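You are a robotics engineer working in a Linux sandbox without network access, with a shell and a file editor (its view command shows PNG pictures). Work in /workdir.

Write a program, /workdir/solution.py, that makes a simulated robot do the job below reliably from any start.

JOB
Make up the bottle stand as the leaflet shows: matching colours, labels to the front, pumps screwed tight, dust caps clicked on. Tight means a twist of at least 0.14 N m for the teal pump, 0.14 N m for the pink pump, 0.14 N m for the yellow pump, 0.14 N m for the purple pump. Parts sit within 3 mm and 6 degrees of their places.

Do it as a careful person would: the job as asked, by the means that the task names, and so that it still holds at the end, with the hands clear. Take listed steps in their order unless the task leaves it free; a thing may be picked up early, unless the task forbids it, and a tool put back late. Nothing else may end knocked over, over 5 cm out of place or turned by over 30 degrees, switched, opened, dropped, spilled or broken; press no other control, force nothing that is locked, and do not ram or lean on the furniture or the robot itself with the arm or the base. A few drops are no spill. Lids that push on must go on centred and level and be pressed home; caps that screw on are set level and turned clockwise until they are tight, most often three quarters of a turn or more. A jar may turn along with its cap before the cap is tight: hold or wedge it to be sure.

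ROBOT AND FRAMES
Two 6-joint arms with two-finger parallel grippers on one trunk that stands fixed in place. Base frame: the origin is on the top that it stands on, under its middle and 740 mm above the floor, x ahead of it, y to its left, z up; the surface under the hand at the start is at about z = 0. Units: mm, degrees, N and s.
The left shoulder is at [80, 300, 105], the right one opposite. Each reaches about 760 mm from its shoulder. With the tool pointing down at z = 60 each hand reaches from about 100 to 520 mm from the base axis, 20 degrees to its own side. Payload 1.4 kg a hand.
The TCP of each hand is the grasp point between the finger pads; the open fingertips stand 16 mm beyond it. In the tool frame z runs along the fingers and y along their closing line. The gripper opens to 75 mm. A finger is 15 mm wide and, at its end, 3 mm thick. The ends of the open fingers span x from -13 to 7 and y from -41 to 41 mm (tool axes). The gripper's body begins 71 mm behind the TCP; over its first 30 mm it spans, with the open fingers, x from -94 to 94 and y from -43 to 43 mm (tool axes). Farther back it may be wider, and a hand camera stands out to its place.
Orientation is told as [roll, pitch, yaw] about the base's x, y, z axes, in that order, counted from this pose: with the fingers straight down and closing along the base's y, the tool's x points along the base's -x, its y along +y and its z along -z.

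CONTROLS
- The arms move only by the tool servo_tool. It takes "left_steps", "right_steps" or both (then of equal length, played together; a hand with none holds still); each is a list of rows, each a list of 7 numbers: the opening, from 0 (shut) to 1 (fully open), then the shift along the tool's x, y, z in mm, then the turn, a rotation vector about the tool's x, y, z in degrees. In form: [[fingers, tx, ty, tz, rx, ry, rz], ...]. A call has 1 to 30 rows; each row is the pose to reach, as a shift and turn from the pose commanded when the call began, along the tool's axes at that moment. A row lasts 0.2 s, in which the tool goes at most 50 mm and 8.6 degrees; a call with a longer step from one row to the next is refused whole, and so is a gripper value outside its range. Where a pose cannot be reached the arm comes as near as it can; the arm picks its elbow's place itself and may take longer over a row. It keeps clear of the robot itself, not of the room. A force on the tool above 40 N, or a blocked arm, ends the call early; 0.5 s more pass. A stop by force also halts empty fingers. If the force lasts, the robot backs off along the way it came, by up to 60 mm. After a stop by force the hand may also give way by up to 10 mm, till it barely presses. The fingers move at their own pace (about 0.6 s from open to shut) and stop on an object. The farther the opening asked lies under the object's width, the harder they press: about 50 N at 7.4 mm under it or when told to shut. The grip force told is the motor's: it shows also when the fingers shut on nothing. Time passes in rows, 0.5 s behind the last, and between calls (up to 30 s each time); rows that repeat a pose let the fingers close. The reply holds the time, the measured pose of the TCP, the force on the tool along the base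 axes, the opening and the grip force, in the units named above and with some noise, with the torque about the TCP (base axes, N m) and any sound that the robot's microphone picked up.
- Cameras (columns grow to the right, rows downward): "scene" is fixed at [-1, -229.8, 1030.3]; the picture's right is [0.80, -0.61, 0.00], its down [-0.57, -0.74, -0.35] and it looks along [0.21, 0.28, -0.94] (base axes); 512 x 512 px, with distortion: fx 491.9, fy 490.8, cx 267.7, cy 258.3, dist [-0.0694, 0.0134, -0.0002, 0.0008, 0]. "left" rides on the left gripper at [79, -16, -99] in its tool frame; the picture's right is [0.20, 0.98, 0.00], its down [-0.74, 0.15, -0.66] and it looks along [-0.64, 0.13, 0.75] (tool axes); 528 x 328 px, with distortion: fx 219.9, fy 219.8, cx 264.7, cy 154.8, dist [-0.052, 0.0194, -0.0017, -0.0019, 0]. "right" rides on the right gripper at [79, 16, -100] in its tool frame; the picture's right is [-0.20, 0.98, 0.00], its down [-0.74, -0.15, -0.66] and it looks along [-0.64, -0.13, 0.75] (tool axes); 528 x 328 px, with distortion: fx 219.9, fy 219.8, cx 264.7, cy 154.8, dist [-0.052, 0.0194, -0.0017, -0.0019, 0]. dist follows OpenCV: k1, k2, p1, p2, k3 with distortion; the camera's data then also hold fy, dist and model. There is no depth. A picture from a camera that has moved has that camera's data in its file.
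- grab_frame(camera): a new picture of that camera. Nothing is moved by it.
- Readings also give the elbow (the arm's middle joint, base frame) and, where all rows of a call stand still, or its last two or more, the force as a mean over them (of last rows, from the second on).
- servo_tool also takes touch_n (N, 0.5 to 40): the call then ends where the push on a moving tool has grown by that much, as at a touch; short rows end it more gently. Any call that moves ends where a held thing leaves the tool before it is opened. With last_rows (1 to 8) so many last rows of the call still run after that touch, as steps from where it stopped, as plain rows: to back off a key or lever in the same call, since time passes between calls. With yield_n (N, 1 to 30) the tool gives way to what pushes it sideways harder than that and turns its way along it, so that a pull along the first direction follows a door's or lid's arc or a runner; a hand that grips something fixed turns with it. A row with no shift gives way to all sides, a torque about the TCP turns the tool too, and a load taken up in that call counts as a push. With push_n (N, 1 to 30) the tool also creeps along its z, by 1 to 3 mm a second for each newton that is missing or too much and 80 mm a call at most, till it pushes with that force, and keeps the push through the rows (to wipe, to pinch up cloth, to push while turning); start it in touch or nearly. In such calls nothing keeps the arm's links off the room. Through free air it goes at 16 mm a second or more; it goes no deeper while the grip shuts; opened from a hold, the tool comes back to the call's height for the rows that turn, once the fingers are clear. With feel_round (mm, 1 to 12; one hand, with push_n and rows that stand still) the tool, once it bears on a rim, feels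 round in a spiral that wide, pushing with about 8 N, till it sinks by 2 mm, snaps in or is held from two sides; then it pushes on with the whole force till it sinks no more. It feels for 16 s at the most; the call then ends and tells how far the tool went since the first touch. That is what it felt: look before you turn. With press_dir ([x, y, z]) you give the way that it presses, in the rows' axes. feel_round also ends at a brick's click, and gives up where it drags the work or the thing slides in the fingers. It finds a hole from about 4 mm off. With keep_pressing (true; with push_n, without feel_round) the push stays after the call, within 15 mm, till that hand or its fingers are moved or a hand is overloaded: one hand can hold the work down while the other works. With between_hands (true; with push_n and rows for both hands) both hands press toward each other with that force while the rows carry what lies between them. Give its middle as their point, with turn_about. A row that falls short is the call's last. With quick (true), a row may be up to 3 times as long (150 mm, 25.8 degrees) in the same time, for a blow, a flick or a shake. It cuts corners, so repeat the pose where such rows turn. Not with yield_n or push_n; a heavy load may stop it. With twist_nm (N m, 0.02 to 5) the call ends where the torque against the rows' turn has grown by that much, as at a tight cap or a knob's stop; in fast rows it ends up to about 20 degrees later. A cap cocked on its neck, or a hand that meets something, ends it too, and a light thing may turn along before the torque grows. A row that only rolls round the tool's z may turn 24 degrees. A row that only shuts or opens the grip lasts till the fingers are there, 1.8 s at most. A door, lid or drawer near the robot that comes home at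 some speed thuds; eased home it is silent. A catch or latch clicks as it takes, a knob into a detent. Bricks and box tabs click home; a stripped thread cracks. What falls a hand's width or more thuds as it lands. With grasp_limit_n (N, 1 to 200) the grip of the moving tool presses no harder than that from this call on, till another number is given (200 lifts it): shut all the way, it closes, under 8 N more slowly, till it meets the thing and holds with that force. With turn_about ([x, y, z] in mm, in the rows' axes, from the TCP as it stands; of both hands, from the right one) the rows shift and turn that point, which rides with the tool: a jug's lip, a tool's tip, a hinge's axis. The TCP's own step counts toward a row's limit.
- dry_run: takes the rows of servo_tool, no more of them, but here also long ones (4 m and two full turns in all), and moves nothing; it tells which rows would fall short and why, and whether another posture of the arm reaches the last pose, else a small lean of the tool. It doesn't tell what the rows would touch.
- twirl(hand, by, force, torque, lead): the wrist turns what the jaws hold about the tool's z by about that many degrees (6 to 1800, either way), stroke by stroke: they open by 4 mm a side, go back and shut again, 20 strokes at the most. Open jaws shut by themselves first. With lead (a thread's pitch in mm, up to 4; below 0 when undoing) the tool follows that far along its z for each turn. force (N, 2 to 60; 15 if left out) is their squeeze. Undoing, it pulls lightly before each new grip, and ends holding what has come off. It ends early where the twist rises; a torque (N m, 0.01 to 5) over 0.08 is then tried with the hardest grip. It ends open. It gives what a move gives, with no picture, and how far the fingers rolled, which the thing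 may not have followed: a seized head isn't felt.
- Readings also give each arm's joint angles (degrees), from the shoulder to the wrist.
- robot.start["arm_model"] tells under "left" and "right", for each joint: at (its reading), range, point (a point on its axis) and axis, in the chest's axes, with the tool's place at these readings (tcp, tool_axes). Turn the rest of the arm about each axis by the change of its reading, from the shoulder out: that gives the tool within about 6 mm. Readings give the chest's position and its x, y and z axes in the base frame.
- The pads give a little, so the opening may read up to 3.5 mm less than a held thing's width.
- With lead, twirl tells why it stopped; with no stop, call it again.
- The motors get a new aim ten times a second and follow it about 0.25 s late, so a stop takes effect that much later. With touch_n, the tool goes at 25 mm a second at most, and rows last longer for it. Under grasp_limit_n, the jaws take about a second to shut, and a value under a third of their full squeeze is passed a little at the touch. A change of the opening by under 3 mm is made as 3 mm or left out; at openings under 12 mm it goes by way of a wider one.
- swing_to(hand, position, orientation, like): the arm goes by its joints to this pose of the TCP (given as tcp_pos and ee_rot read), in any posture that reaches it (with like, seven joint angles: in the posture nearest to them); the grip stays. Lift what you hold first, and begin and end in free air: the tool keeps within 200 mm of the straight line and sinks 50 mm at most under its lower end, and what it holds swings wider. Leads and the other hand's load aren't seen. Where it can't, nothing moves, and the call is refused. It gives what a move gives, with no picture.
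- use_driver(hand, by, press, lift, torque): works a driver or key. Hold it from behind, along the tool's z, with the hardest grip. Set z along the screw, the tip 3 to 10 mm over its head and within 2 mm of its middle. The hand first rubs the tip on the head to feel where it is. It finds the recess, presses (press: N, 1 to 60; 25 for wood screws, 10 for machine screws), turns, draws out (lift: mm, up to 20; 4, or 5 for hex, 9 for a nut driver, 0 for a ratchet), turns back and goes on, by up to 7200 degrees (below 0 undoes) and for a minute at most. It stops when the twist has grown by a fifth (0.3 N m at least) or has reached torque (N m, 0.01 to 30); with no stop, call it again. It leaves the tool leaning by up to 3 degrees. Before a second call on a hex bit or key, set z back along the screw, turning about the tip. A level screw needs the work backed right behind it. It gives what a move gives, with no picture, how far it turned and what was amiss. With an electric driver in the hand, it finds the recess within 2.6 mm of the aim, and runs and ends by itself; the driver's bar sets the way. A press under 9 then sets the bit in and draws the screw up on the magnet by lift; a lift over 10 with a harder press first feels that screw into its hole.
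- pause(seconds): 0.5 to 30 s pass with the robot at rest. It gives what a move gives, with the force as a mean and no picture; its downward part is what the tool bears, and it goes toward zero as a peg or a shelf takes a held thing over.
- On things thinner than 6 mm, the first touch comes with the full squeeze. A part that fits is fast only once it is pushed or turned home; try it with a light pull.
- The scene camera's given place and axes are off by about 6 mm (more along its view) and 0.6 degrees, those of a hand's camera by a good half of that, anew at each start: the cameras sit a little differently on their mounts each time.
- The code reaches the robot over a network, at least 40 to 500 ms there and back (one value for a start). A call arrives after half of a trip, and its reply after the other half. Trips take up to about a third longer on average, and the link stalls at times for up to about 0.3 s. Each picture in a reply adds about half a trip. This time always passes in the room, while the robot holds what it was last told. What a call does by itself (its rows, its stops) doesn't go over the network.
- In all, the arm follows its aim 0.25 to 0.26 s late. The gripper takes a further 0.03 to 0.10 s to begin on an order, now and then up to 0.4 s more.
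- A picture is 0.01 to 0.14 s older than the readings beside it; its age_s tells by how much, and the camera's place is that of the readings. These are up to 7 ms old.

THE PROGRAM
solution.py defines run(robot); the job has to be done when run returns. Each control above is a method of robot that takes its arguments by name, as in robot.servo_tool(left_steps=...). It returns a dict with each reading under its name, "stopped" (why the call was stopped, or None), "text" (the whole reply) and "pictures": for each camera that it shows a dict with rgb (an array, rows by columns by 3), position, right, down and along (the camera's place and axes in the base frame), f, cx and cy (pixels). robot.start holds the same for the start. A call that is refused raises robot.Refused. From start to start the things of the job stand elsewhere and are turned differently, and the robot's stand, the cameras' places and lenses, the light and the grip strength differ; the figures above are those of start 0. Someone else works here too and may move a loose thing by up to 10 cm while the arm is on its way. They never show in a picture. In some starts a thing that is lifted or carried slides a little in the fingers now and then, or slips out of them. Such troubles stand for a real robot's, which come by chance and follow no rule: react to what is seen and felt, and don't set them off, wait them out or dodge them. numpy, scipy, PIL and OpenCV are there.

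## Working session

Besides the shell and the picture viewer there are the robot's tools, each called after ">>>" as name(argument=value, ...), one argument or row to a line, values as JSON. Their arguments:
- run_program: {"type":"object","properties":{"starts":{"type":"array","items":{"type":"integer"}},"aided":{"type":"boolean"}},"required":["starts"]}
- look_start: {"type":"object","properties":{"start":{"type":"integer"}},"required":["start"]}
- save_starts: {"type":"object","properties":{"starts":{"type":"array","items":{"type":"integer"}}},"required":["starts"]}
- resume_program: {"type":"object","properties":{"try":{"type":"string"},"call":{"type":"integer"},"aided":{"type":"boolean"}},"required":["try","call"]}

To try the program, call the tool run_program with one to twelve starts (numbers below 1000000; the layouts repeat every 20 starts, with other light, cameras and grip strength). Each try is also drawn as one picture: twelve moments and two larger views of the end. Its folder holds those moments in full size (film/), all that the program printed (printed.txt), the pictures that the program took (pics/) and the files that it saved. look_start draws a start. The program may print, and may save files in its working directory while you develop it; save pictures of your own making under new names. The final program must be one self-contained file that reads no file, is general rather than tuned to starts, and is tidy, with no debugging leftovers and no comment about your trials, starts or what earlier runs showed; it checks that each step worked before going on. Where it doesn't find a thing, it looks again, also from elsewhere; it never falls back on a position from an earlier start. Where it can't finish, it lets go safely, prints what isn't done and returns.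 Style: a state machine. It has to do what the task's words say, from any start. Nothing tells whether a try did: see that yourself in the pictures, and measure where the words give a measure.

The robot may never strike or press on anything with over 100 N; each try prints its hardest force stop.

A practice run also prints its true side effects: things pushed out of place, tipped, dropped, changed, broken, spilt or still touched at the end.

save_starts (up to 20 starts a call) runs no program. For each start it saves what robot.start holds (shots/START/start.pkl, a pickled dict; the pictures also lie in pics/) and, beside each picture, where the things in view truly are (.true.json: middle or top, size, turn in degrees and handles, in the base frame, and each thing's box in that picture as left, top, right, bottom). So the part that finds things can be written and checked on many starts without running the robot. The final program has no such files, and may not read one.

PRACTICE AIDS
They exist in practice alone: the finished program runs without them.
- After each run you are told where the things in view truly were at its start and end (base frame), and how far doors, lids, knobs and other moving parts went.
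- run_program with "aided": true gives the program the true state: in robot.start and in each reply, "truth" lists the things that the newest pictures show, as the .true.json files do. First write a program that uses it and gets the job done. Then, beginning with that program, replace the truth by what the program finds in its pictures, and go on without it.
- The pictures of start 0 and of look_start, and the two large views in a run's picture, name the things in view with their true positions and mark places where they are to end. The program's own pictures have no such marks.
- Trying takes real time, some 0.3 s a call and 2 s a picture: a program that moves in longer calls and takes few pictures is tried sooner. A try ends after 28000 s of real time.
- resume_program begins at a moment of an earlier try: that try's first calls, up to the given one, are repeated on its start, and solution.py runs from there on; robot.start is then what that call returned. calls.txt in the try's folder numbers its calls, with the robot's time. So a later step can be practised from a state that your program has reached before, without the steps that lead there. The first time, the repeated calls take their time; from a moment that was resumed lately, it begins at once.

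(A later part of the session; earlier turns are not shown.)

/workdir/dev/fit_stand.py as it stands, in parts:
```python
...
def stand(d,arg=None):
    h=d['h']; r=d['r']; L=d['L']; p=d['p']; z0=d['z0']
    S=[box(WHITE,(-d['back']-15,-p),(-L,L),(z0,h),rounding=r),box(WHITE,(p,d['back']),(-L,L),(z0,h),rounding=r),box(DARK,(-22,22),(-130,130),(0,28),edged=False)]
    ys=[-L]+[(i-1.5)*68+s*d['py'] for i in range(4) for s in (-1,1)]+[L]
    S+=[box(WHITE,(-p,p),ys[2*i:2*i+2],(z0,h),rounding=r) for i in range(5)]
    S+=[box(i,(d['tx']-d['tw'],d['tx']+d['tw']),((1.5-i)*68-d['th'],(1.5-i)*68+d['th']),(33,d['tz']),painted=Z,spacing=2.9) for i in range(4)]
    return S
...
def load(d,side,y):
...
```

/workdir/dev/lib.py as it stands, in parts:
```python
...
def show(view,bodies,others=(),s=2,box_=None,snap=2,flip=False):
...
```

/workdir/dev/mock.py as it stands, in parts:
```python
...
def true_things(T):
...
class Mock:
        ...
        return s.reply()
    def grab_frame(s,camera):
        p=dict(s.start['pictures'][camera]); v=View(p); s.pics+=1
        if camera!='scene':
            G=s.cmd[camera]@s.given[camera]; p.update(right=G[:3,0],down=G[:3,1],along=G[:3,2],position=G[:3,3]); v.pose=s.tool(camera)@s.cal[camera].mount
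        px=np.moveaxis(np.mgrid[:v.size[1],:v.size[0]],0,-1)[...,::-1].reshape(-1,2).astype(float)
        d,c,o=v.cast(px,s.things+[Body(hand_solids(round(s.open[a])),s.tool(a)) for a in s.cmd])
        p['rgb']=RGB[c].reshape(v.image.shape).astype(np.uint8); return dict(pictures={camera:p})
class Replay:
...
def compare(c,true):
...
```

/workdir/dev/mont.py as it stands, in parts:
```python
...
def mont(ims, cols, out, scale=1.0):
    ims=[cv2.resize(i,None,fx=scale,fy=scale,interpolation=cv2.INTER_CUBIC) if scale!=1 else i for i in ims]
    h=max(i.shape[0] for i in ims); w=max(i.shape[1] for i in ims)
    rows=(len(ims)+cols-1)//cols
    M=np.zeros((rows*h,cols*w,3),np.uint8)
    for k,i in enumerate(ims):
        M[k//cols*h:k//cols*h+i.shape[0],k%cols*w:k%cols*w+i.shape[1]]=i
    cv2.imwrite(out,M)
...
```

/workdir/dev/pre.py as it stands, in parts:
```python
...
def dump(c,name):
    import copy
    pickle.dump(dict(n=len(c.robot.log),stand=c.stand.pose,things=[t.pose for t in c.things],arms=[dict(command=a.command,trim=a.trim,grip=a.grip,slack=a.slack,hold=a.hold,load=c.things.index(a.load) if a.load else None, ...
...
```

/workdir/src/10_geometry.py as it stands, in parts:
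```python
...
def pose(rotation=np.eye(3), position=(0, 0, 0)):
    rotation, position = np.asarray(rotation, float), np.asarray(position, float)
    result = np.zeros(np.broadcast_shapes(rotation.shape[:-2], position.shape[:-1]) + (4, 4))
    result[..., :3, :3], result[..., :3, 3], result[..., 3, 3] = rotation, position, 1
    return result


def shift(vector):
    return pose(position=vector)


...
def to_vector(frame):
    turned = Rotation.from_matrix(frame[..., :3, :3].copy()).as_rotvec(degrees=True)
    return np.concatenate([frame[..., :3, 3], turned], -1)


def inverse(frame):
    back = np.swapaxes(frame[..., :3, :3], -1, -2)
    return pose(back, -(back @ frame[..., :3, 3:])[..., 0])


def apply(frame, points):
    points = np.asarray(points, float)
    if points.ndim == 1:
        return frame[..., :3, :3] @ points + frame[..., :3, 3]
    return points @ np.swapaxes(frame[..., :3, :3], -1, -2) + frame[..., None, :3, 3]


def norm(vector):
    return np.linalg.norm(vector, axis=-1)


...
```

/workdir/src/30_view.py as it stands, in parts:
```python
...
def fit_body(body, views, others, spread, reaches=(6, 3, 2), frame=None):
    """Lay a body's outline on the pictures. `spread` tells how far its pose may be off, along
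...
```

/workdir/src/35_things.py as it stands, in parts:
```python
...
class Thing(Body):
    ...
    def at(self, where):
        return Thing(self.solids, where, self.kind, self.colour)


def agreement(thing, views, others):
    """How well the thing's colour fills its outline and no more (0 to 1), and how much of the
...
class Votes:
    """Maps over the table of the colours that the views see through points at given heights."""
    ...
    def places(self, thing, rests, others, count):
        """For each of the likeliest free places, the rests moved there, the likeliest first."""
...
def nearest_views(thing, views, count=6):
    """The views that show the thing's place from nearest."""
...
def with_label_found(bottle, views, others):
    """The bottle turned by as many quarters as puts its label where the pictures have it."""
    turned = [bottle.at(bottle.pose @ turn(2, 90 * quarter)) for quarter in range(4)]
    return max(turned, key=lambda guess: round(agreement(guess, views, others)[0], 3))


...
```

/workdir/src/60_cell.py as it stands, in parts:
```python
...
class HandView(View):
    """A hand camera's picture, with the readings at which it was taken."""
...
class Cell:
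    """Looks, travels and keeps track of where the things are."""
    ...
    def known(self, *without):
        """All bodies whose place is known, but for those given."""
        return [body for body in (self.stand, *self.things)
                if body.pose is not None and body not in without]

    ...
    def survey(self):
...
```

>>> run_program(
  starts=[30,31,32,33,34,35,36,37,38,39],
  aided=true,
)

```text
start 30: the program ran to its end; ended at 182 s after 114 calls; force stops 0; side effects: none; picture: runs/016_start30/film.png
truly, at the start (base frame, mm): teal refill bottle middle [358.0, 428.0, 43.0], turned -97.0 degrees; pink refill bottle middle [257.0, 332.0, 43.0], turned -106.0 degrees; yellow refill bottle middle [154.0, 360.0, 43.0], turned 90.0 degrees; purple refill bottle middle [424.0, 300.0, 43.0], turned -100.0 degrees; teal pump middle [349.0, -142.0, 69.0], turned -102.0 degrees; dust cap middle [179.0, -267.0, 17.0], turned -90.0 degrees; pink pump middle [242.0, -119.0, 69.0], turned -102.0 degrees; dust cap middle [272.0, -314.0, 17.0], turned -82.0 degrees; yellow pump middle [403.0, -153.0, 69.0], turned -102.0 degrees; dust cap middle [357.0, -245.0, 17.0], turned 5.0 degrees; purple pump middle [295.0, -130.0, 69.0], turned -102.0 degrees; dust cap middle [379.0, -338.0, 17.0], turned -102.0 degrees; pump holder middle [322.0, -136.0, 38.0], turned -12.0 degrees; bottle stand leaflet middle [588.0, 193.0, 133.0], turned -93.0 degrees; bottle stand middle [312.0, 100.0, 17.0], turned -90.0 degrees
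truly, at the end (base frame, mm): teal refill bottle middle [358.0, 428.0, 43.0], turned -97.0 degrees; pink refill bottle middle [257.0, 332.0, 43.0], turned -106.0 degrees; yellow refill bottle middle [154.0, 360.0, 43.0], turned 90.0 degrees; purple refill bottle middle [424.0, 300.0, 43.0], turned -100.0 degrees; teal pump middle [349.0, -142.0, 69.0], turned -102.0 degrees; dust cap middle [179.0, -267.0, 17.0], turned -90.0 degrees; pink pump middle [242.0, -119.0, 69.0], turned -102.0 degrees; dust cap middle [272.0, -314.0, 17.0], turned -82.0 degrees; yellow pump middle [403.0, -153.0, 69.0], turned -102.0 degrees; dust cap middle [357.0, -245.0, 17.0], turned 5.0 degrees; purple pump middle [295.0, -130.0, 69.0], turned -102.0 degrees; dust cap middle [379.0, -338.0, 17.0], turned -102.0 degrees; bottle stand middle [312.0, 100.0, 17.0], turned -90.0 degrees; pump holder middle [322.0, -136.0, 38.0], turned -12.0 degrees; bottle stand leaflet middle [588.0, 193.0, 133.0], turned -93.0 degrees
missing ['purple bottle'] [21, 17] 20.418987203

start 31: the program ran to its end; ended at 159 s after 114 calls; force stops 0; side effects: none; picture: runs/016_start31/film.png
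truly, at the start (base frame, mm): teal refill bottle middle [404.0, 203.0, 43.0], turned 133.0 degrees; pink refill bottle middle [159.0, 85.0, 43.0], turned -21.0 degrees; yellow refill bottle middle [247.0, 207.0, 43.0], turned -114.0 degrees; purple refill bottle middle [370.0, 117.0, 43.0], turned -78.0 degrees; teal pump middle [313.0, -339.0, 69.0], turned -95.0 degrees; dust cap middle [264.0, -429.0, 17.0], turned 50.0 degrees; pink pump middle [203.0, -330.0, 69.0], turned -95.0 degrees; dust cap middle [132.0, -492.0, 17.0], turned -35.0 degrees; yellow pump middle [368.0, -343.0, 69.0], turned -95.0 degrees; dust cap middle [390.0, -468.0, 17.0], turned -120.0 degrees; purple pump middle [258.0, -334.0, 69.0], turned -95.0 degrees; pump holder middle [286.0, -336.0, 38.0], turned -5.0 degrees; bottle stand leaflet middle [559.0, -213.0, 133.0], turned -86.0 degrees; bottle stand middle [312.0, -100.0, 17.0], turned -90.0 degrees
truly, at the end (base frame, mm): teal refill bottle middle [404.0, 203.0, 43.0], turned 133.0 degrees; pink refill bottle middle [159.0, 85.0, 43.0], turned -21.0 degrees; yellow refill bottle middle [247.0, 207.0, 43.0], turned -114.0 degrees; purple refill bottle middle [370.0, 117.0, 43.0], turned -78.0 degrees; teal pump middle [313.0, -339.0, 69.0], turned -95.0 degrees; dust cap middle [264.0, -429.0, 17.0], turned 50.0 degrees; pink pump middle [203.0, -330.0, 69.0], turned -95.0 degrees; dust cap middle [132.0, -492.0, 17.0], turned -35.0 degrees; yellow pump middle [368.0, -343.0, 69.0], turned -95.0 degrees; dust cap middle [390.0, -468.0, 17.0], turned -120.0 degrees; purple pump middle [258.0, -334.0, 69.0], turned -95.0 degrees; dust cap middle [252.0, -539.0, 17.0], turned -122.0 degrees; pump holder middle [286.0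, -336.0, 38.0], turned -5.0 degrees; bottle stand middle [312.0, -100.0, 17.0], turned -90.0 degrees; bottle stand leaflet middle [559.0, -213.0, 133.0], turned -86.0 degrees
missing [] [18, 21] 19.805211620999998

start 32: the program ran to its end; ended at 173 s after 114 calls; force stops 0; side effects: none; picture: runs/016_start32/film.png
truly, at the start (base frame, mm): teal refill bottle middle [452.0, 273.0, 43.0], turned -106.0 degrees; pink refill bottle middle [201.0, 169.0, 43.0], turned -142.0 degrees; yellow refill bottle middle [239.0, 282.0, 43.0], turned -98.0 degrees; purple refill bottle middle [313.0, 194.0, 43.0], turned -94.0 degrees; teal pump middle [342.0, -216.0, 69.0], turned -93.0 degrees; dust cap middle [153.0, -300.0, 17.0], turned -160.0 degrees; pink pump middle [233.0, -210.0, 69.0], turned -93.0 degrees; dust cap middle [136.0, -420.0, 17.0], turned -68.0 degrees; yellow pump middle [398.0, -222.0, 69.0], turned -93.0 degrees; dust cap middle [352.0, -301.0, 17.0], turned -59.0 degrees; purple pump middle [287.0, -213.0, 69.0], turned -93.0 degrees; pump holder middle [315.0, -214.0, 38.0], turned -3.0 degrees; bottle stand middle [312.0, 0.0, 17.0], turned -90.0 degrees; bottle stand leaflet middle [602.0, -7.0, 133.0], turned -94.0 degrees
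truly, at the end (base frame, mm): teal refill bottle middle [452.0, 273.0, 43.0], turned -106.0 degrees; pink refill bottle middle [201.0, 169.0, 43.0], turned -142.0 degrees; yellow refill bottle middle [239.0, 282.0, 43.0], turned -98.0 degrees; purple refill bottle middle [313.0, 194.0, 43.0], turned -94.0 degrees; teal pump middle [342.0, -216.0, 69.0], turned -93.0 degrees; dust cap middle [153.0, -300.0, 17.0], turned -160.0 degrees; pink pump middle [233.0, -210.0, 69.0], turned -93.0 degrees; dust cap middle [136.0, -420.0, 17.0], turned -68.0 degrees; yellow pump middle [398.0, -222.0, 69.0], turned -93.0 degrees; dust cap middle [352.0, -301.0, 17.0], turned -59.0 degrees; purple pump middle [287.0, -213.0, 69.0], turned -93.0 degrees; dust cap middle [253.0, -423.0, 17.0], turned 20.0 degrees; bottle stand middle [312.0, 0.0, 17.0], turned -90.0 degrees; pump holder middle [315.0, -214.0, 38.0], turned -3.0 degrees; bottle stand leaflet middle [602.0, -7.0, 133.0], turned -94.0 degrees
missing [] [19, 18] 20.71379748

start 33: the program ran to its end; ended at 185 s after 114 calls; force stops 0; side effects: none; picture: runs/016_start33/film.png
truly, at the start (base frame, mm): teal refill bottle middle [449.0, -67.0, 43.0], turned -53.0 degrees; pink refill bottle middle [122.0, -149.0, 43.0], turned -82.0 degrees; yellow refill bottle middle [163.0, -62.0, 43.0], turned -136.0 degrees; purple refill bottle middle [433.0, -186.0, 43.0], turned -106.0 degrees; teal pump middle [283.0, -540.0, 69.0], turned -103.0 degrees; dust cap middle [240.0, -640.0, 17.0], turned -85.0 degrees; pink pump middle [176.0, -516.0, 69.0], turned -103.0 degrees; dust cap middle [259.0, -693.0, 17.0], turned -103.0 degrees; yellow pump middle [337.0, -552.0, 69.0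], turned -103.0 degrees; dust cap middle [420.0, -608.0, 17.0], turned -178.0 degrees; purple pump middle [229.0, -528.0, 69.0], turned -103.0 degrees; dust cap middle [412.0, -715.0, 17.0], turned -67.0 degrees; bottle stand middle [312.0, -300.0, 17.0], turned -90.0 degrees; bottle stand leaflet middle [620.0, -284.0, 133.0], turned -83.0 degrees; pump holder middle [256.0, -534.0, 38.0], turned -13.0 degrees
truly, at the end (base frame, mm): teal refill bottle middle [449.0, -67.0, 43.0], turned -53.0 degrees; pink refill bottle middle [122.0, -149.0, 43.0], turned -82.0 degrees; yellow refill bottle middle [163.0, -62.0, 43.0], turned -136.0 degrees; purple refill bottle middle [433.0, -186.0, 43.0], turned -106.0 degrees; teal pump middle [283.0, -540.0, 69.0], turned -103.0 degrees; dust cap middle [240.0, -640.0, 17.0], turned -85.0 degrees; pink pump middle [176.0, -516.0, 69.0], turned -103.0 degrees; dust cap middle [259.0, -693.0, 17.0], turned -103.0 degrees; yellow pump middle [337.0, -552.0, 69.0], turned -103.0 degrees; dust cap middle [420.0, -608.0, 17.0], turned -178.0 degrees; purple pump middle [229.0, -528.0, 69.0], turned -103.0 degrees; dust cap middle [412.0, -715.0, 17.0], turned -67.0 degrees; pump holder middle [256.0, -534.0, 38.0], turned -13.0 degrees; bottle stand middle [312.0, -300.0, 17.0], turned -90.0 degrees; bottle stand leaflet middle [620.0, -284.0, 133.0], turned -83.0 degrees
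missing [] [14, 25] 19.194469237

start 34: the program ran to its end; ended at 162 s after 114 calls; force stops 0; side effects: none; picture: runs/016_start34/film.png
truly, at the start (base frame, mm): teal refill bottle middle [345.0, 417.0, 43.0], turned -108.0 degrees; pink refill bottle middle [207.0, 231.0, 43.0], turned 149.0 degrees; yellow refill bottle middle [204.0, 398.0, 43.0], turned -51.0 degrees; purple refill bottle middle [358.0, 326.0, 43.0], turned -133.0 degrees; teal pump middle [293.0, -166.0, 69.0], turned -88.0 degrees; dust cap middle [138.0, -266.0, 17.0], turned -77.0 degrees; pink pump middle [183.0, -169.0, 69.0], turned -88.0 degrees; dust cap middle [380.0, -309.0, 17.0], turned -7.0 degrees; yellow pump middle [348.0, -164.0, 69.0], turned -88.0 degrees; dust cap middle [449.0, -116.0, 17.0], turned -116.0 degrees; purple pump middle [238.0, -167.0, 69.0], turned -88.0 degrees; dust cap middle [253.0, -301.0, 17.0], turned -121.0 degrees; pump holder middle [266.0, -166.0, 38.0], turned 2.0 degrees; bottle stand middle [312.0, 100.0, 17.0], turned -90.0 degrees; bottle stand leaflet middle [607.0, 129.0, 133.0], turned -97.0 degrees
truly, at the end (base frame, mm): teal refill bottle middle [345.0, 417.0, 43.0], turned -108.0 degrees; pink refill bottle middle [207.0, 231.0, 43.0], turned 149.0 degrees; yellow refill bottle middle [204.0, 398.0, 43.0], turned -51.0 degrees; purple refill bottle middle [358.0, 326.0, 43.0], turned -133.0 degrees; dust cap middle [138.0, -266.0, 17.0], turned -77.0 degrees; pink pump middle [183.0, -169.0, 69.0], turned -88.0 degrees; dust cap middle [380.0, -309.0, 17.0], turned -7.0 degrees; dust cap middle [449.0, -116.0, 17.0], turned -116.0 degrees; purple pump middle [238.0, -167.0, 69.0],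 turned -88.0 degrees; dust cap middle [253.0, -301.0, 17.0], turned -121.0 degrees; bottle stand middle [312.0, 100.0, 17.0], turned -90.0 degrees; pump holder middle [266.0, -166.0, 38.0], turned 2.0 degrees; bottle stand leaflet middle [607.0, 129.0, 133.0], turned -97.0 degrees
missing [] [21, 17] 20.119526986

start 35: the program ran to its end; ended at 222 s after 114 calls; force stops 0; side effects: none; picture: runs/016_start35/film.png
truly, at the start (base frame, mm): teal refill bottle middle [376.0, 303.0, 43.0], turned -71.0 degrees; pink refill bottle middle [129.0, 103.0, 43.0], turned -71.0 degrees; yellow refill bottle middle [169.0, 229.0, 43.0], turned 1.0 degrees; purple refill bottle middle [355.0, 208.0, 43.0], turned -97.0 degrees; teal pump middle [306.0, -206.0, 69.0], turned -90.0 degrees; dust cap middle [169.0, -295.0, 17.0], turned -84.0 degrees; pink pump middle [196.0, -205.0, 69.0], turned -90.0 degrees; dust cap middle [227.0, -328.0, 17.0], turned -78.0 degrees; yellow pump middle [361.0, -206.0, 69.0], turned -90.0 degrees; dust cap middle [335.0, -354.0, 17.0], turned -66.0 degrees; purple pump middle [251.0, -206.0, 69.0], turned -90.0 degrees; dust cap middle [463.0, -392.0, 17.0], turned -117.0 degrees; pump holder middle [278.0, -206.0, 38.0], turned 0.0 degrees; bottle stand leaflet middle [571.0, -31.0, 133.0], turned -79.0 degrees; bottle stand middle [312.0, 0.0, 17.0], turned -90.0 degrees
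truly, at the end (base frame, mm): teal refill bottle middle [376.0, 303.0, 43.0], turned -71.0 degrees; pink refill bottle middle [129.0, 103.0, 43.0], turned -71.0 degrees; yellow refill bottle middle [169.0, 229.0, 43.0], turned 1.0 degrees; purple refill bottle middle [355.0, 208.0, 43.0], turned -97.0 degrees; teal pump middle [306.0, -206.0, 69.0], turned -90.0 degrees; dust cap middle [169.0, -295.0, 17.0], turned -84.0 degrees; pink pump middle [196.0, -205.0, 69.0], turned -90.0 degrees; dust cap middle [227.0, -328.0, 17.0], turned -78.0 degrees; yellow pump middle [361.0, -206.0, 69.0], turned -90.0 degrees; dust cap middle [335.0, -354.0, 17.0], turned -66.0 degrees; purple pump middle [251.0, -206.0, 69.0], turned -90.0 degrees; dust cap middle [463.0, -392.0, 17.0], turned -117.0 degrees; bottle stand middle [312.0, 0.0, 17.0], turned -90.0 degrees; pump holder middle [278.0, -206.0, 38.0], turned 0.0 degrees; bottle stand leaflet middle [571.0, -31.0, 133.0], turned -79.0 degrees
missing [] [20, 18] 20.682249607

start 36: the program ran to its end; ended at 207 s after 114 calls; force stops 0; side effects: none; picture: runs/016_start36/film.png
truly, at the start (base frame, mm): teal refill bottle middle [401.0, 191.0, 43.0], turned 169.0 degrees; pink refill bottle middle [212.0, 61.0, 43.0], turned -97.0 degrees; yellow refill bottle middle [204.0, 186.0, 43.0], turned -120.0 degrees; purple refill bottle middle [389.0, 105.0, 43.0], turned -80.0 degrees; teal pump middle [340.0, -349.0, 69.0], turned -97.0 degrees; dust cap middle [102.0, -429.0, 17.0], turned -25.0 degrees; pink pump middle [231.0, -336.0, 69.0], turned -97.0 degrees; dust cap middle [243.0, -537.0, 17.0], turned -110.0 degrees; yellow pump middle [395.0, -355.0, 69.0], turned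 -97.0 degrees; dust cap middle [360.0, -447.0, 17.0], turned 158.0 degrees; purple pump middle [286.0, -342.0, 69.0], turned -97.0 degrees; dust cap middle [299.0, -545.0, 17.0], turned -109.0 degrees; pump holder middle [313.0, -346.0, 38.0], turned -7.0 degrees; bottle stand middle [312.0, -100.0, 17.0], turned -90.0 degrees; bottle stand leaflet middle [605.0, -57.0, 133.0], turned -77.0 degrees
truly, at the end (base frame, mm): teal refill bottle middle [401.0, 191.0, 43.0], turned 169.0 degrees; pink refill bottle middle [212.0, 61.0, 43.0], turned -97.0 degrees; yellow refill bottle middle [204.0, 186.0, 43.0], turned -120.0 degrees; purple refill bottle middle [389.0, 105.0, 43.0], turned -80.0 degrees; teal pump middle [340.0, -349.0, 69.0], turned -97.0 degrees; pink pump middle [231.0, -336.0, 69.0], turned -97.0 degrees; dust cap middle [243.0, -537.0, 17.0], turned -110.0 degrees; yellow pump middle [395.0, -355.0, 69.0], turned -97.0 degrees; dust cap middle [360.0, -447.0, 17.0], turned 158.0 degrees; purple pump middle [286.0, -342.0, 69.0], turned -97.0 degrees; dust cap middle [299.0, -545.0, 17.0], turned -109.0 degrees; pump holder middle [313.0, -346.0, 38.0], turned -7.0 degrees; bottle stand middle [312.0, -100.0, 17.0], turned -90.0 degrees; bottle stand leaflet middle [605.0, -57.0, 133.0], turned -77.0 degrees
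missing [] [18, 21] 18.89891171

start 37: the program ran to its end; ended at 166 s after 114 calls; force stops 0; side effects: none; picture: runs/016_start37/film.png
truly, at the start (base frame, mm): teal refill bottle middle [343.0, 248.0, 43.0], turned -90.0 degrees; pink refill bottle middle [212.0, 99.0, 43.0], turned -83.0 degrees; purple refill bottle middle [302.0, 92.0, 43.0], turned 65.0 degrees; teal pump middle [324.0, -343.0, 69.0], turned -92.0 degrees; pink pump middle [214.0, -339.0, 69.0], turned -92.0 degrees; dust cap middle [251.0, -511.0, 17.0], turned -57.0 degrees; yellow pump middle [379.0, -345.0, 69.0], turned -92.0 degrees; dust cap middle [245.0, -461.0, 17.0], turned -85.0 degrees; purple pump middle [269.0, -341.0, 69.0], turned -92.0 degrees; dust cap middle [346.0, -548.0, 17.0], turned -76.0 degrees; pump holder middle [296.0, -342.0, 38.0], turned -2.0 degrees; bottle stand middle [312.0, -100.0, 17.0], turned -90.0 degrees; bottle stand leaflet middle [620.0, -50.0, 133.0], turned -79.0 degrees
truly, at the end (base frame, mm): teal refill bottle middle [343.0, 248.0, 43.0], turned -90.0 degrees; pink refill bottle middle [212.0, 99.0, 43.0], turned -83.0 degrees; yellow refill bottle middle [230.0, 217.0, 43.0], turned -129.0 degrees; purple refill bottle middle [302.0, 92.0, 43.0], turned 65.0 degrees; teal pump middle [324.0, -343.0, 69.0], turned -92.0 degrees; dust cap middle [183.0, -467.0, 17.0], turned 48.0 degrees; pink pump middle [214.0, -339.0, 69.0], turned -92.0 degrees; dust cap middle [251.0, -511.0, 17.0], turned -57.0 degrees; yellow pump middle [379.0, -345.0, 69.0], turned -92.0 degrees; dust cap middle [245.0, -461.0, 17.0], turned -85.0 degrees; purple pump middle [269.0, -341.0, 69.0], turned -92.0 degrees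; dust cap middle [346.0, -548.0, 17.0], turned -76.0 degrees; pump holder middle [296.0, -342.0, 38.0], turned -2.0 degrees; bottle stand middle [312.0, -100.0, 17.0], turned -90.0 degrees; bottle stand leaflet middle [620.0, -50.0, 133.0], turned -79.0 degrees
missing [] [17, 21] 19.303106387

start 38: the program ran to its end; ended at 168 s after 114 calls; force stops 0; side effects: none; picture: runs/016_start38/film.png
truly, at the start (base frame, mm): teal refill bottle middle [343.0, 142.0, 43.0], turned -52.0 degrees; pink refill bottle middle [138.0, -55.0, 43.0], turned -95.0 degrees; yellow refill bottle middle [265.0, 64.0, 43.0], turned 54.0 degrees; purple refill bottle middle [337.0, 2.0, 43.0], turned -129.0 degrees; teal pump middle [325.0, -451.0, 69.0], turned -83.0 degrees; dust cap middle [131.0, -434.0, 17.0], turned 133.0 degrees; pink pump middle [216.0, -464.0, 69.0], turned -83.0 degrees; dust cap middle [192.0, -562.0, 17.0], turned -71.0 degrees; yellow pump middle [379.0, -444.0, 69.0], turned -83.0 degrees; dust cap middle [402.0, -569.0, 17.0], turned -63.0 degrees; purple pump middle [270.0, -457.0, 69.0], turned -83.0 degrees; dust cap middle [253.0, -643.0, 17.0], turned 95.0 degrees; pump holder middle [298.0, -454.0, 38.0], turned 7.0 degrees
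truly, at the end (base frame, mm): teal refill bottle middle [343.0, 142.0, 43.0], turned -52.0 degrees; pink refill bottle middle [138.0, -55.0, 43.0], turned -95.0 degrees; yellow refill bottle middle [265.0, 64.0, 43.0], turned 54.0 degrees; purple refill bottle middle [337.0, 2.0, 43.0], turned -129.0 degrees; teal pump middle [325.0, -451.0, 69.0], turned -83.0 degrees; dust cap middle [131.0, -434.0, 17.0], turned 133.0 degrees; pink pump middle [216.0, -464.0, 69.0], turned -83.0 degrees; dust cap middle [192.0, -562.0, 17.0], turned -71.0 degrees; yellow pump middle [379.0, -444.0, 69.0], turned -83.0 degrees; dust cap middle [402.0, -569.0, 17.0], turned -63.0 degrees; purple pump middle [270.0, -457.0, 69.0], turned -83.0 degrees; dust cap middle [253.0, -643.0, 17.0], turned 95.0 degrees; pump holder middle [298.0, -454.0, 38.0], turned 7.0 degrees; bottle stand middle [312.0, -200.0, 17.0], turned -90.0 degrees; bottle stand leaflet middle [568.0, -124.0, 133.0], turned -100.0 degrees
missing [] [17, 24] 19.417123300999997

start 39: the program ran to its end; ended at 167 s after 114 calls; force stops 0; side effects: none; picture: runs/016_start39/film.png
truly, at the start (base frame, mm): teal refill bottle middle [461.0, 290.0, 43.0], turned 139.0 degrees; pink refill bottle middle [190.0, 207.0, 43.0], turned -124.0 degrees; yellow refill bottle middle [254.0, 312.0, 43.0], turned -113.0 degrees; purple refill bottle middle [378.0, 244.0, 43.0], turned 179.0 degrees; teal pump middle [303.0, -210.0, 69.0], turned -89.0 degrees; dust cap middle [228.0, -313.0, 17.0], turned -75.0 degrees; pink pump middle [193.0, -213.0, 69.0], turned -89.0 degrees; dust cap middle [275.0, -314.0, 17.0], turned -84.0 degrees; yellow pump middle [358.0, -208.0, 69.0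], turned -89.0 degrees; dust cap middle [429.0, -199.0, 17.0], turned -100.0 degrees; purple pump middle [248.0, -211.0, 69.0], turned -89.0 degrees; dust cap middle [341.0, -387.0, 17.0], turned -162.0 degrees; pump holder middle [275.0, -211.0, 38.0], turned 1.0 degrees; bottle stand middle [312.0, 50.0, 17.0], turned -90.0 degrees; bottle stand leaflet middle [592.0, -39.0, 133.0], turned -96.0 degrees
truly, at the end (base frame, mm): teal refill bottle middle [461.0, 290.0, 43.0], turned 139.0 degrees; pink refill bottle middle [190.0, 207.0, 43.0], turned -124.0 degrees; purple refill bottle middle [378.0, 244.0, 43.0], turned 179.0 degrees; teal pump middle [303.0, -210.0, 69.0], turned -89.0 degrees; dust cap middle [228.0, -313.0, 17.0], turned -75.0 degrees; pink pump middle [193.0, -213.0, 69.0], turned -89.0 degrees; dust cap middle [275.0, -314.0, 17.0], turned -84.0 degrees; yellow pump middle [358.0, -208.0, 69.0], turned -89.0 degrees; dust cap middle [429.0, -199.0, 17.0], turned -100.0 degrees; purple pump middle [248.0, -211.0, 69.0], turned -89.0 degrees; dust cap middle [341.0, -387.0, 17.0], turned -162.0 degrees; bottle stand middle [312.0, 50.0, 17.0], turned -90.0 degrees; pump holder middle [275.0, -211.0, 38.0], turned 1.0 degrees; bottle stand leaflet middle [592.0, -39.0, 133.0], turned -96.0 degrees
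missing [] [21, 19] 18.894373604
```

```bash
cd /workdir; cat > dev/cache.py <<'E'
from mock import *
# cache calibration and view readings of the surveys, and complete the truth
def merged(log):
    out=[]
    for n,k,r in log:
        for t in r.get('truth',[]) if n=='grab_frame' else []:
            same=[u for u in out if u['name']==t['name'] and ('cap' not in t['name'] or norm(np.subtract(u['centre'],t['centre']))<5)]
            if not same: out.append(t)
            elif norm(np.subtract(same[0]['centre'],t['centre']))>3: print('moved',t['name']); same[0].update(t)
    return out
for n in map(int,sys.argv[1:]):
    r=Replay('01[56]_start%d'%(n+20)); c=Cell(r); c.survey(); T=merged(r.log)
    print(n,len(T),compare(c,true_things(T)),flush=True)
    pics=[x[2]['pictures'][x[1]['camera']] for x in r.log if x[0]=='grab_frame' and x[1]['camera']!='scene']
    pickle.dump(dict(start=r.start,truth=T,stand=c.stand.pose,cal=[a.calibration.__dict__ for a in c.arms],views=[(p,v.arm.side,v.q,v.slack) for p,v in zip(pics,c.views)]),open(f'/workdir/tmp/sv{n}.pkl','wb'))
E
cat >> dev/mock.py <<'E'
def surveyed(n):
    d=pickle.load(open(f'/workdir/tmp/sv{n}.pkl','rb'))
    class R: start=d['start']
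    r=R(); c=Cell(r); c.stand.pose=d['stand']; views=[]
    for a,k in zip(c.arms,d['cal']): a.calibration.__dict__.update(k)
    for p,side,q,slack in d['views']:
        a=c.arms[side=='right']; a.q,a.slack=q,slack; r.grab_frame=lambda camera:dict(pictures={camera:p}); views.append(HandView(a))
    true=true_things(d['truth']); S=[t for t in true if t.kind.name=='stand'][0]; W=c.stand.pose@inverse(S.pose)
    for t in true: t.pose=W@t.pose
    for a in c.arms: a.q=a.command=a.home
    c.surveyed=True
    return c,views,true
E
export OMP_NUM_THREADS=1; (python dev/cache.py 0 1 2 3 4 5 6 7 8 9 > tmp/o1 &  python dev/cache.py 10 11 12 13 14 15 16 17 18 19 > tmp/o2; wait); cat tmp/o1 tmp/o2
```

```text
0 15 anchor 39/0.5 2/-0 12/119 11/-177 13/29 1/-0 0 0 1 0 0/-0 2 1 1 2
1 15 anchor 3/-0.1 40/0 1/0 3/-11 5/-112 9/23 0 1 1 0 1/0 1 1 1 2
2 15 anchor 13/0.1 100/0 2/1 0/-0 1/0 1/1 1 1 1 0 0/0 2 1 2 2
3 15 anchor 14/-0.1 3/1 1/-0 15/129 10/132 10/-173 1 1 0 1 0/-0 1 2 1 1
4 15 anchor 25/0.3 2/-0 7/-156 1/-4 1/0 12/-161 1 0 1 1 0/0 1 1 1 1
5 15 anchor 12/-0.2 52/0 2/-1 9/-149 10/26 6/2 1 1 1 0 1/-0 1 1 1 2
6 15 anchor 19/3.3 80/0 11/-76 0/-0 11/26 9/152 0 1 1 20 1/-1 2 2 1 2
7 15 anchor 8/-0.2 14/-0 1/1 12/37 11/143 4/-23 1 1 1 0 0/-0 1 1 2 2
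8 15 anchor 17/0.5 115/-0 4/159 12/-104 11/-1 10/-162 1 0 0 1 1/1 1 1 1 4
9 15 anchor 7/-0.4 45/-1 1/-0 1/0 2/-4 0/3 1 1 0 1 1/0 2 1 2 2
10 15 anchor 11/0.1 241/9 9/23 15/-54 6/4 purple bottle MISSING1 1 1 1 1 0/-0 1 2 1 2
11 15 anchor 9/0.2 2/0 3/-88 6/52 11/160 1/-1 0 0 0 1 1/0 2 1 2 2
12 15 anchor 6/0.1 28/0 2/-0 12/148 4/106 11/-126 1 0 0 1 1/0 1 1 1 1
13 15 anchor 16/0.6 49/-0 4/-11 4/13 1/-0 9/11 1 2 1 2 2/0 2 2 2 1
14 15 anchor 26/0.1 84/-0 8/-150 12/-37 5/69 2/7 0 1 1 1 2/-0 1 2 1 2
15 15 anchor 11/-0.2 1/-0 1/-1 8/116 9/-122 7/28 0 0 1 0 1/-1 1 2 2 2
16 15 anchor 19/0.2 60/0 1/2 0/-0 0/-1 4/7 1 1 1 1 0/0 1 1 1 0
17 15 anchor 3/4.9 1/0 12/149 6/-156 11/-120 0/-0 0 1 0 0 1/-0 0 1 1 1
18 15 anchor 5/0.7 148/0 6/40 4/163 1/-0 0/-0 0 1 0 1 1/-0 1 0 2 1
19 15 anchor 19/-0.0 1/-0 2/-86 1/-1 4/157 0/2 0 0 1 1 0/0 1 1 2 2
```

```bash
cd /workdir; cat > dev/t12.py <<'E'
from mock import *
c,views,true=surveyed(int(sys.argv[1])); votes=Votes(views); ims=[]
for b in c.bottles[:3]:
    u=[t for t in true if t.name==b.name][0]
    g=next(votes.places(b,b.kind.rests,c.known(),1)); V=nearest_views(u,views)
    print(b.name,to_vector(inverse(u.pose)@g[0]),'true agr',agreement(u,V,c.known()),fit_body(u,V,c.known(),(6,6,0,0,0,15),(3,2)).support)
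    for x in g:
        f=fit_body(b.at(x),V,c.known(),(6,6,0,0,0,15),(8,5,3,3),shift(apply(x,b.solids[0].centre))); print('   ',to_vector(inverse(u.pose)@f.pose),f.support,agreement(with_label_found(b.at(f.pose),V,c.known()),V,c.known()))
    ims+=[show(v,[u],s=2,box_=55,flip=True) for v in V]
mont(ims,6,'/workdir/tmp/a.png')
E
python dev/t12.py 0
```

```text
teal bottle [ -8.22  10.71   0.     0.     0.   -64.5 ] true agr (np.float64(0.8445527068246099), np.float64(4.35185329150803)) 0.7107540173053152
    [ -7.15   9.51  -0.    -0.    -0.   -64.52] 0.25529411764705884 (np.float64(0.5598242276892716), np.float64(3.9660004350249953))
    [ -4.56  10.25   0.     0.    -0.   -31.19] 0.27901234567901234 (np.float64(0.5743560087311614), np.float64(4.315899120029787))
    [-8.03  8.69  0.    0.   -0.   -4.93] 0.3437908496732026 (np.float64(0.516888938497265), np.float64(4.507224090212885))
pink bottle [10.2   7.27  0.    0.    0.   -1.5 ] true agr (np.float64(0.8219423156883086), np.float64(4.626999791266969)) 0.9529860228716646
    [10.79  1.87  0.   -0.    0.   -6.23] 0.2360097323600973 (np.float64(0.5493629285641927), np.float64(4.886502951541704))
    [ 9.05  6.18  0.    0.    0.   31.97] 0.24103831891223734 (np.float64(0.5398271779506285), np.float64(4.466279326310099))
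    [ 9.56  6.46 -0.   -0.   -0.   57.17] 0.23715415019762845 (np.float64(0.5097413651369714), np.float64(5.0211959480915445))
yellow bottle [ 7.37 -5.23  0.    0.    0.    6.5 ] true agr (np.float64(0.7442379848794761), np.float64(2.8770548782767396)) 0.632495164410058
    [ 7.02 -5.27  0.    0.    0.   29.  ] 0.24622356495468278 (np.float64(0.5244687467699516), np.float64(3.2012602365171943))
    [ 7.34 -5.3   0.    0.    0.   31.24] 0.2096530920060332 (np.float64(0.5198950269121866), np.float64(3.1957635434538885))
    [ 7.89 -4.87  0.    0.    0.   42.48] 0.23203592814371257 (np.float64(0.5157835690803274), np.float64(3.2014084002538157))
```

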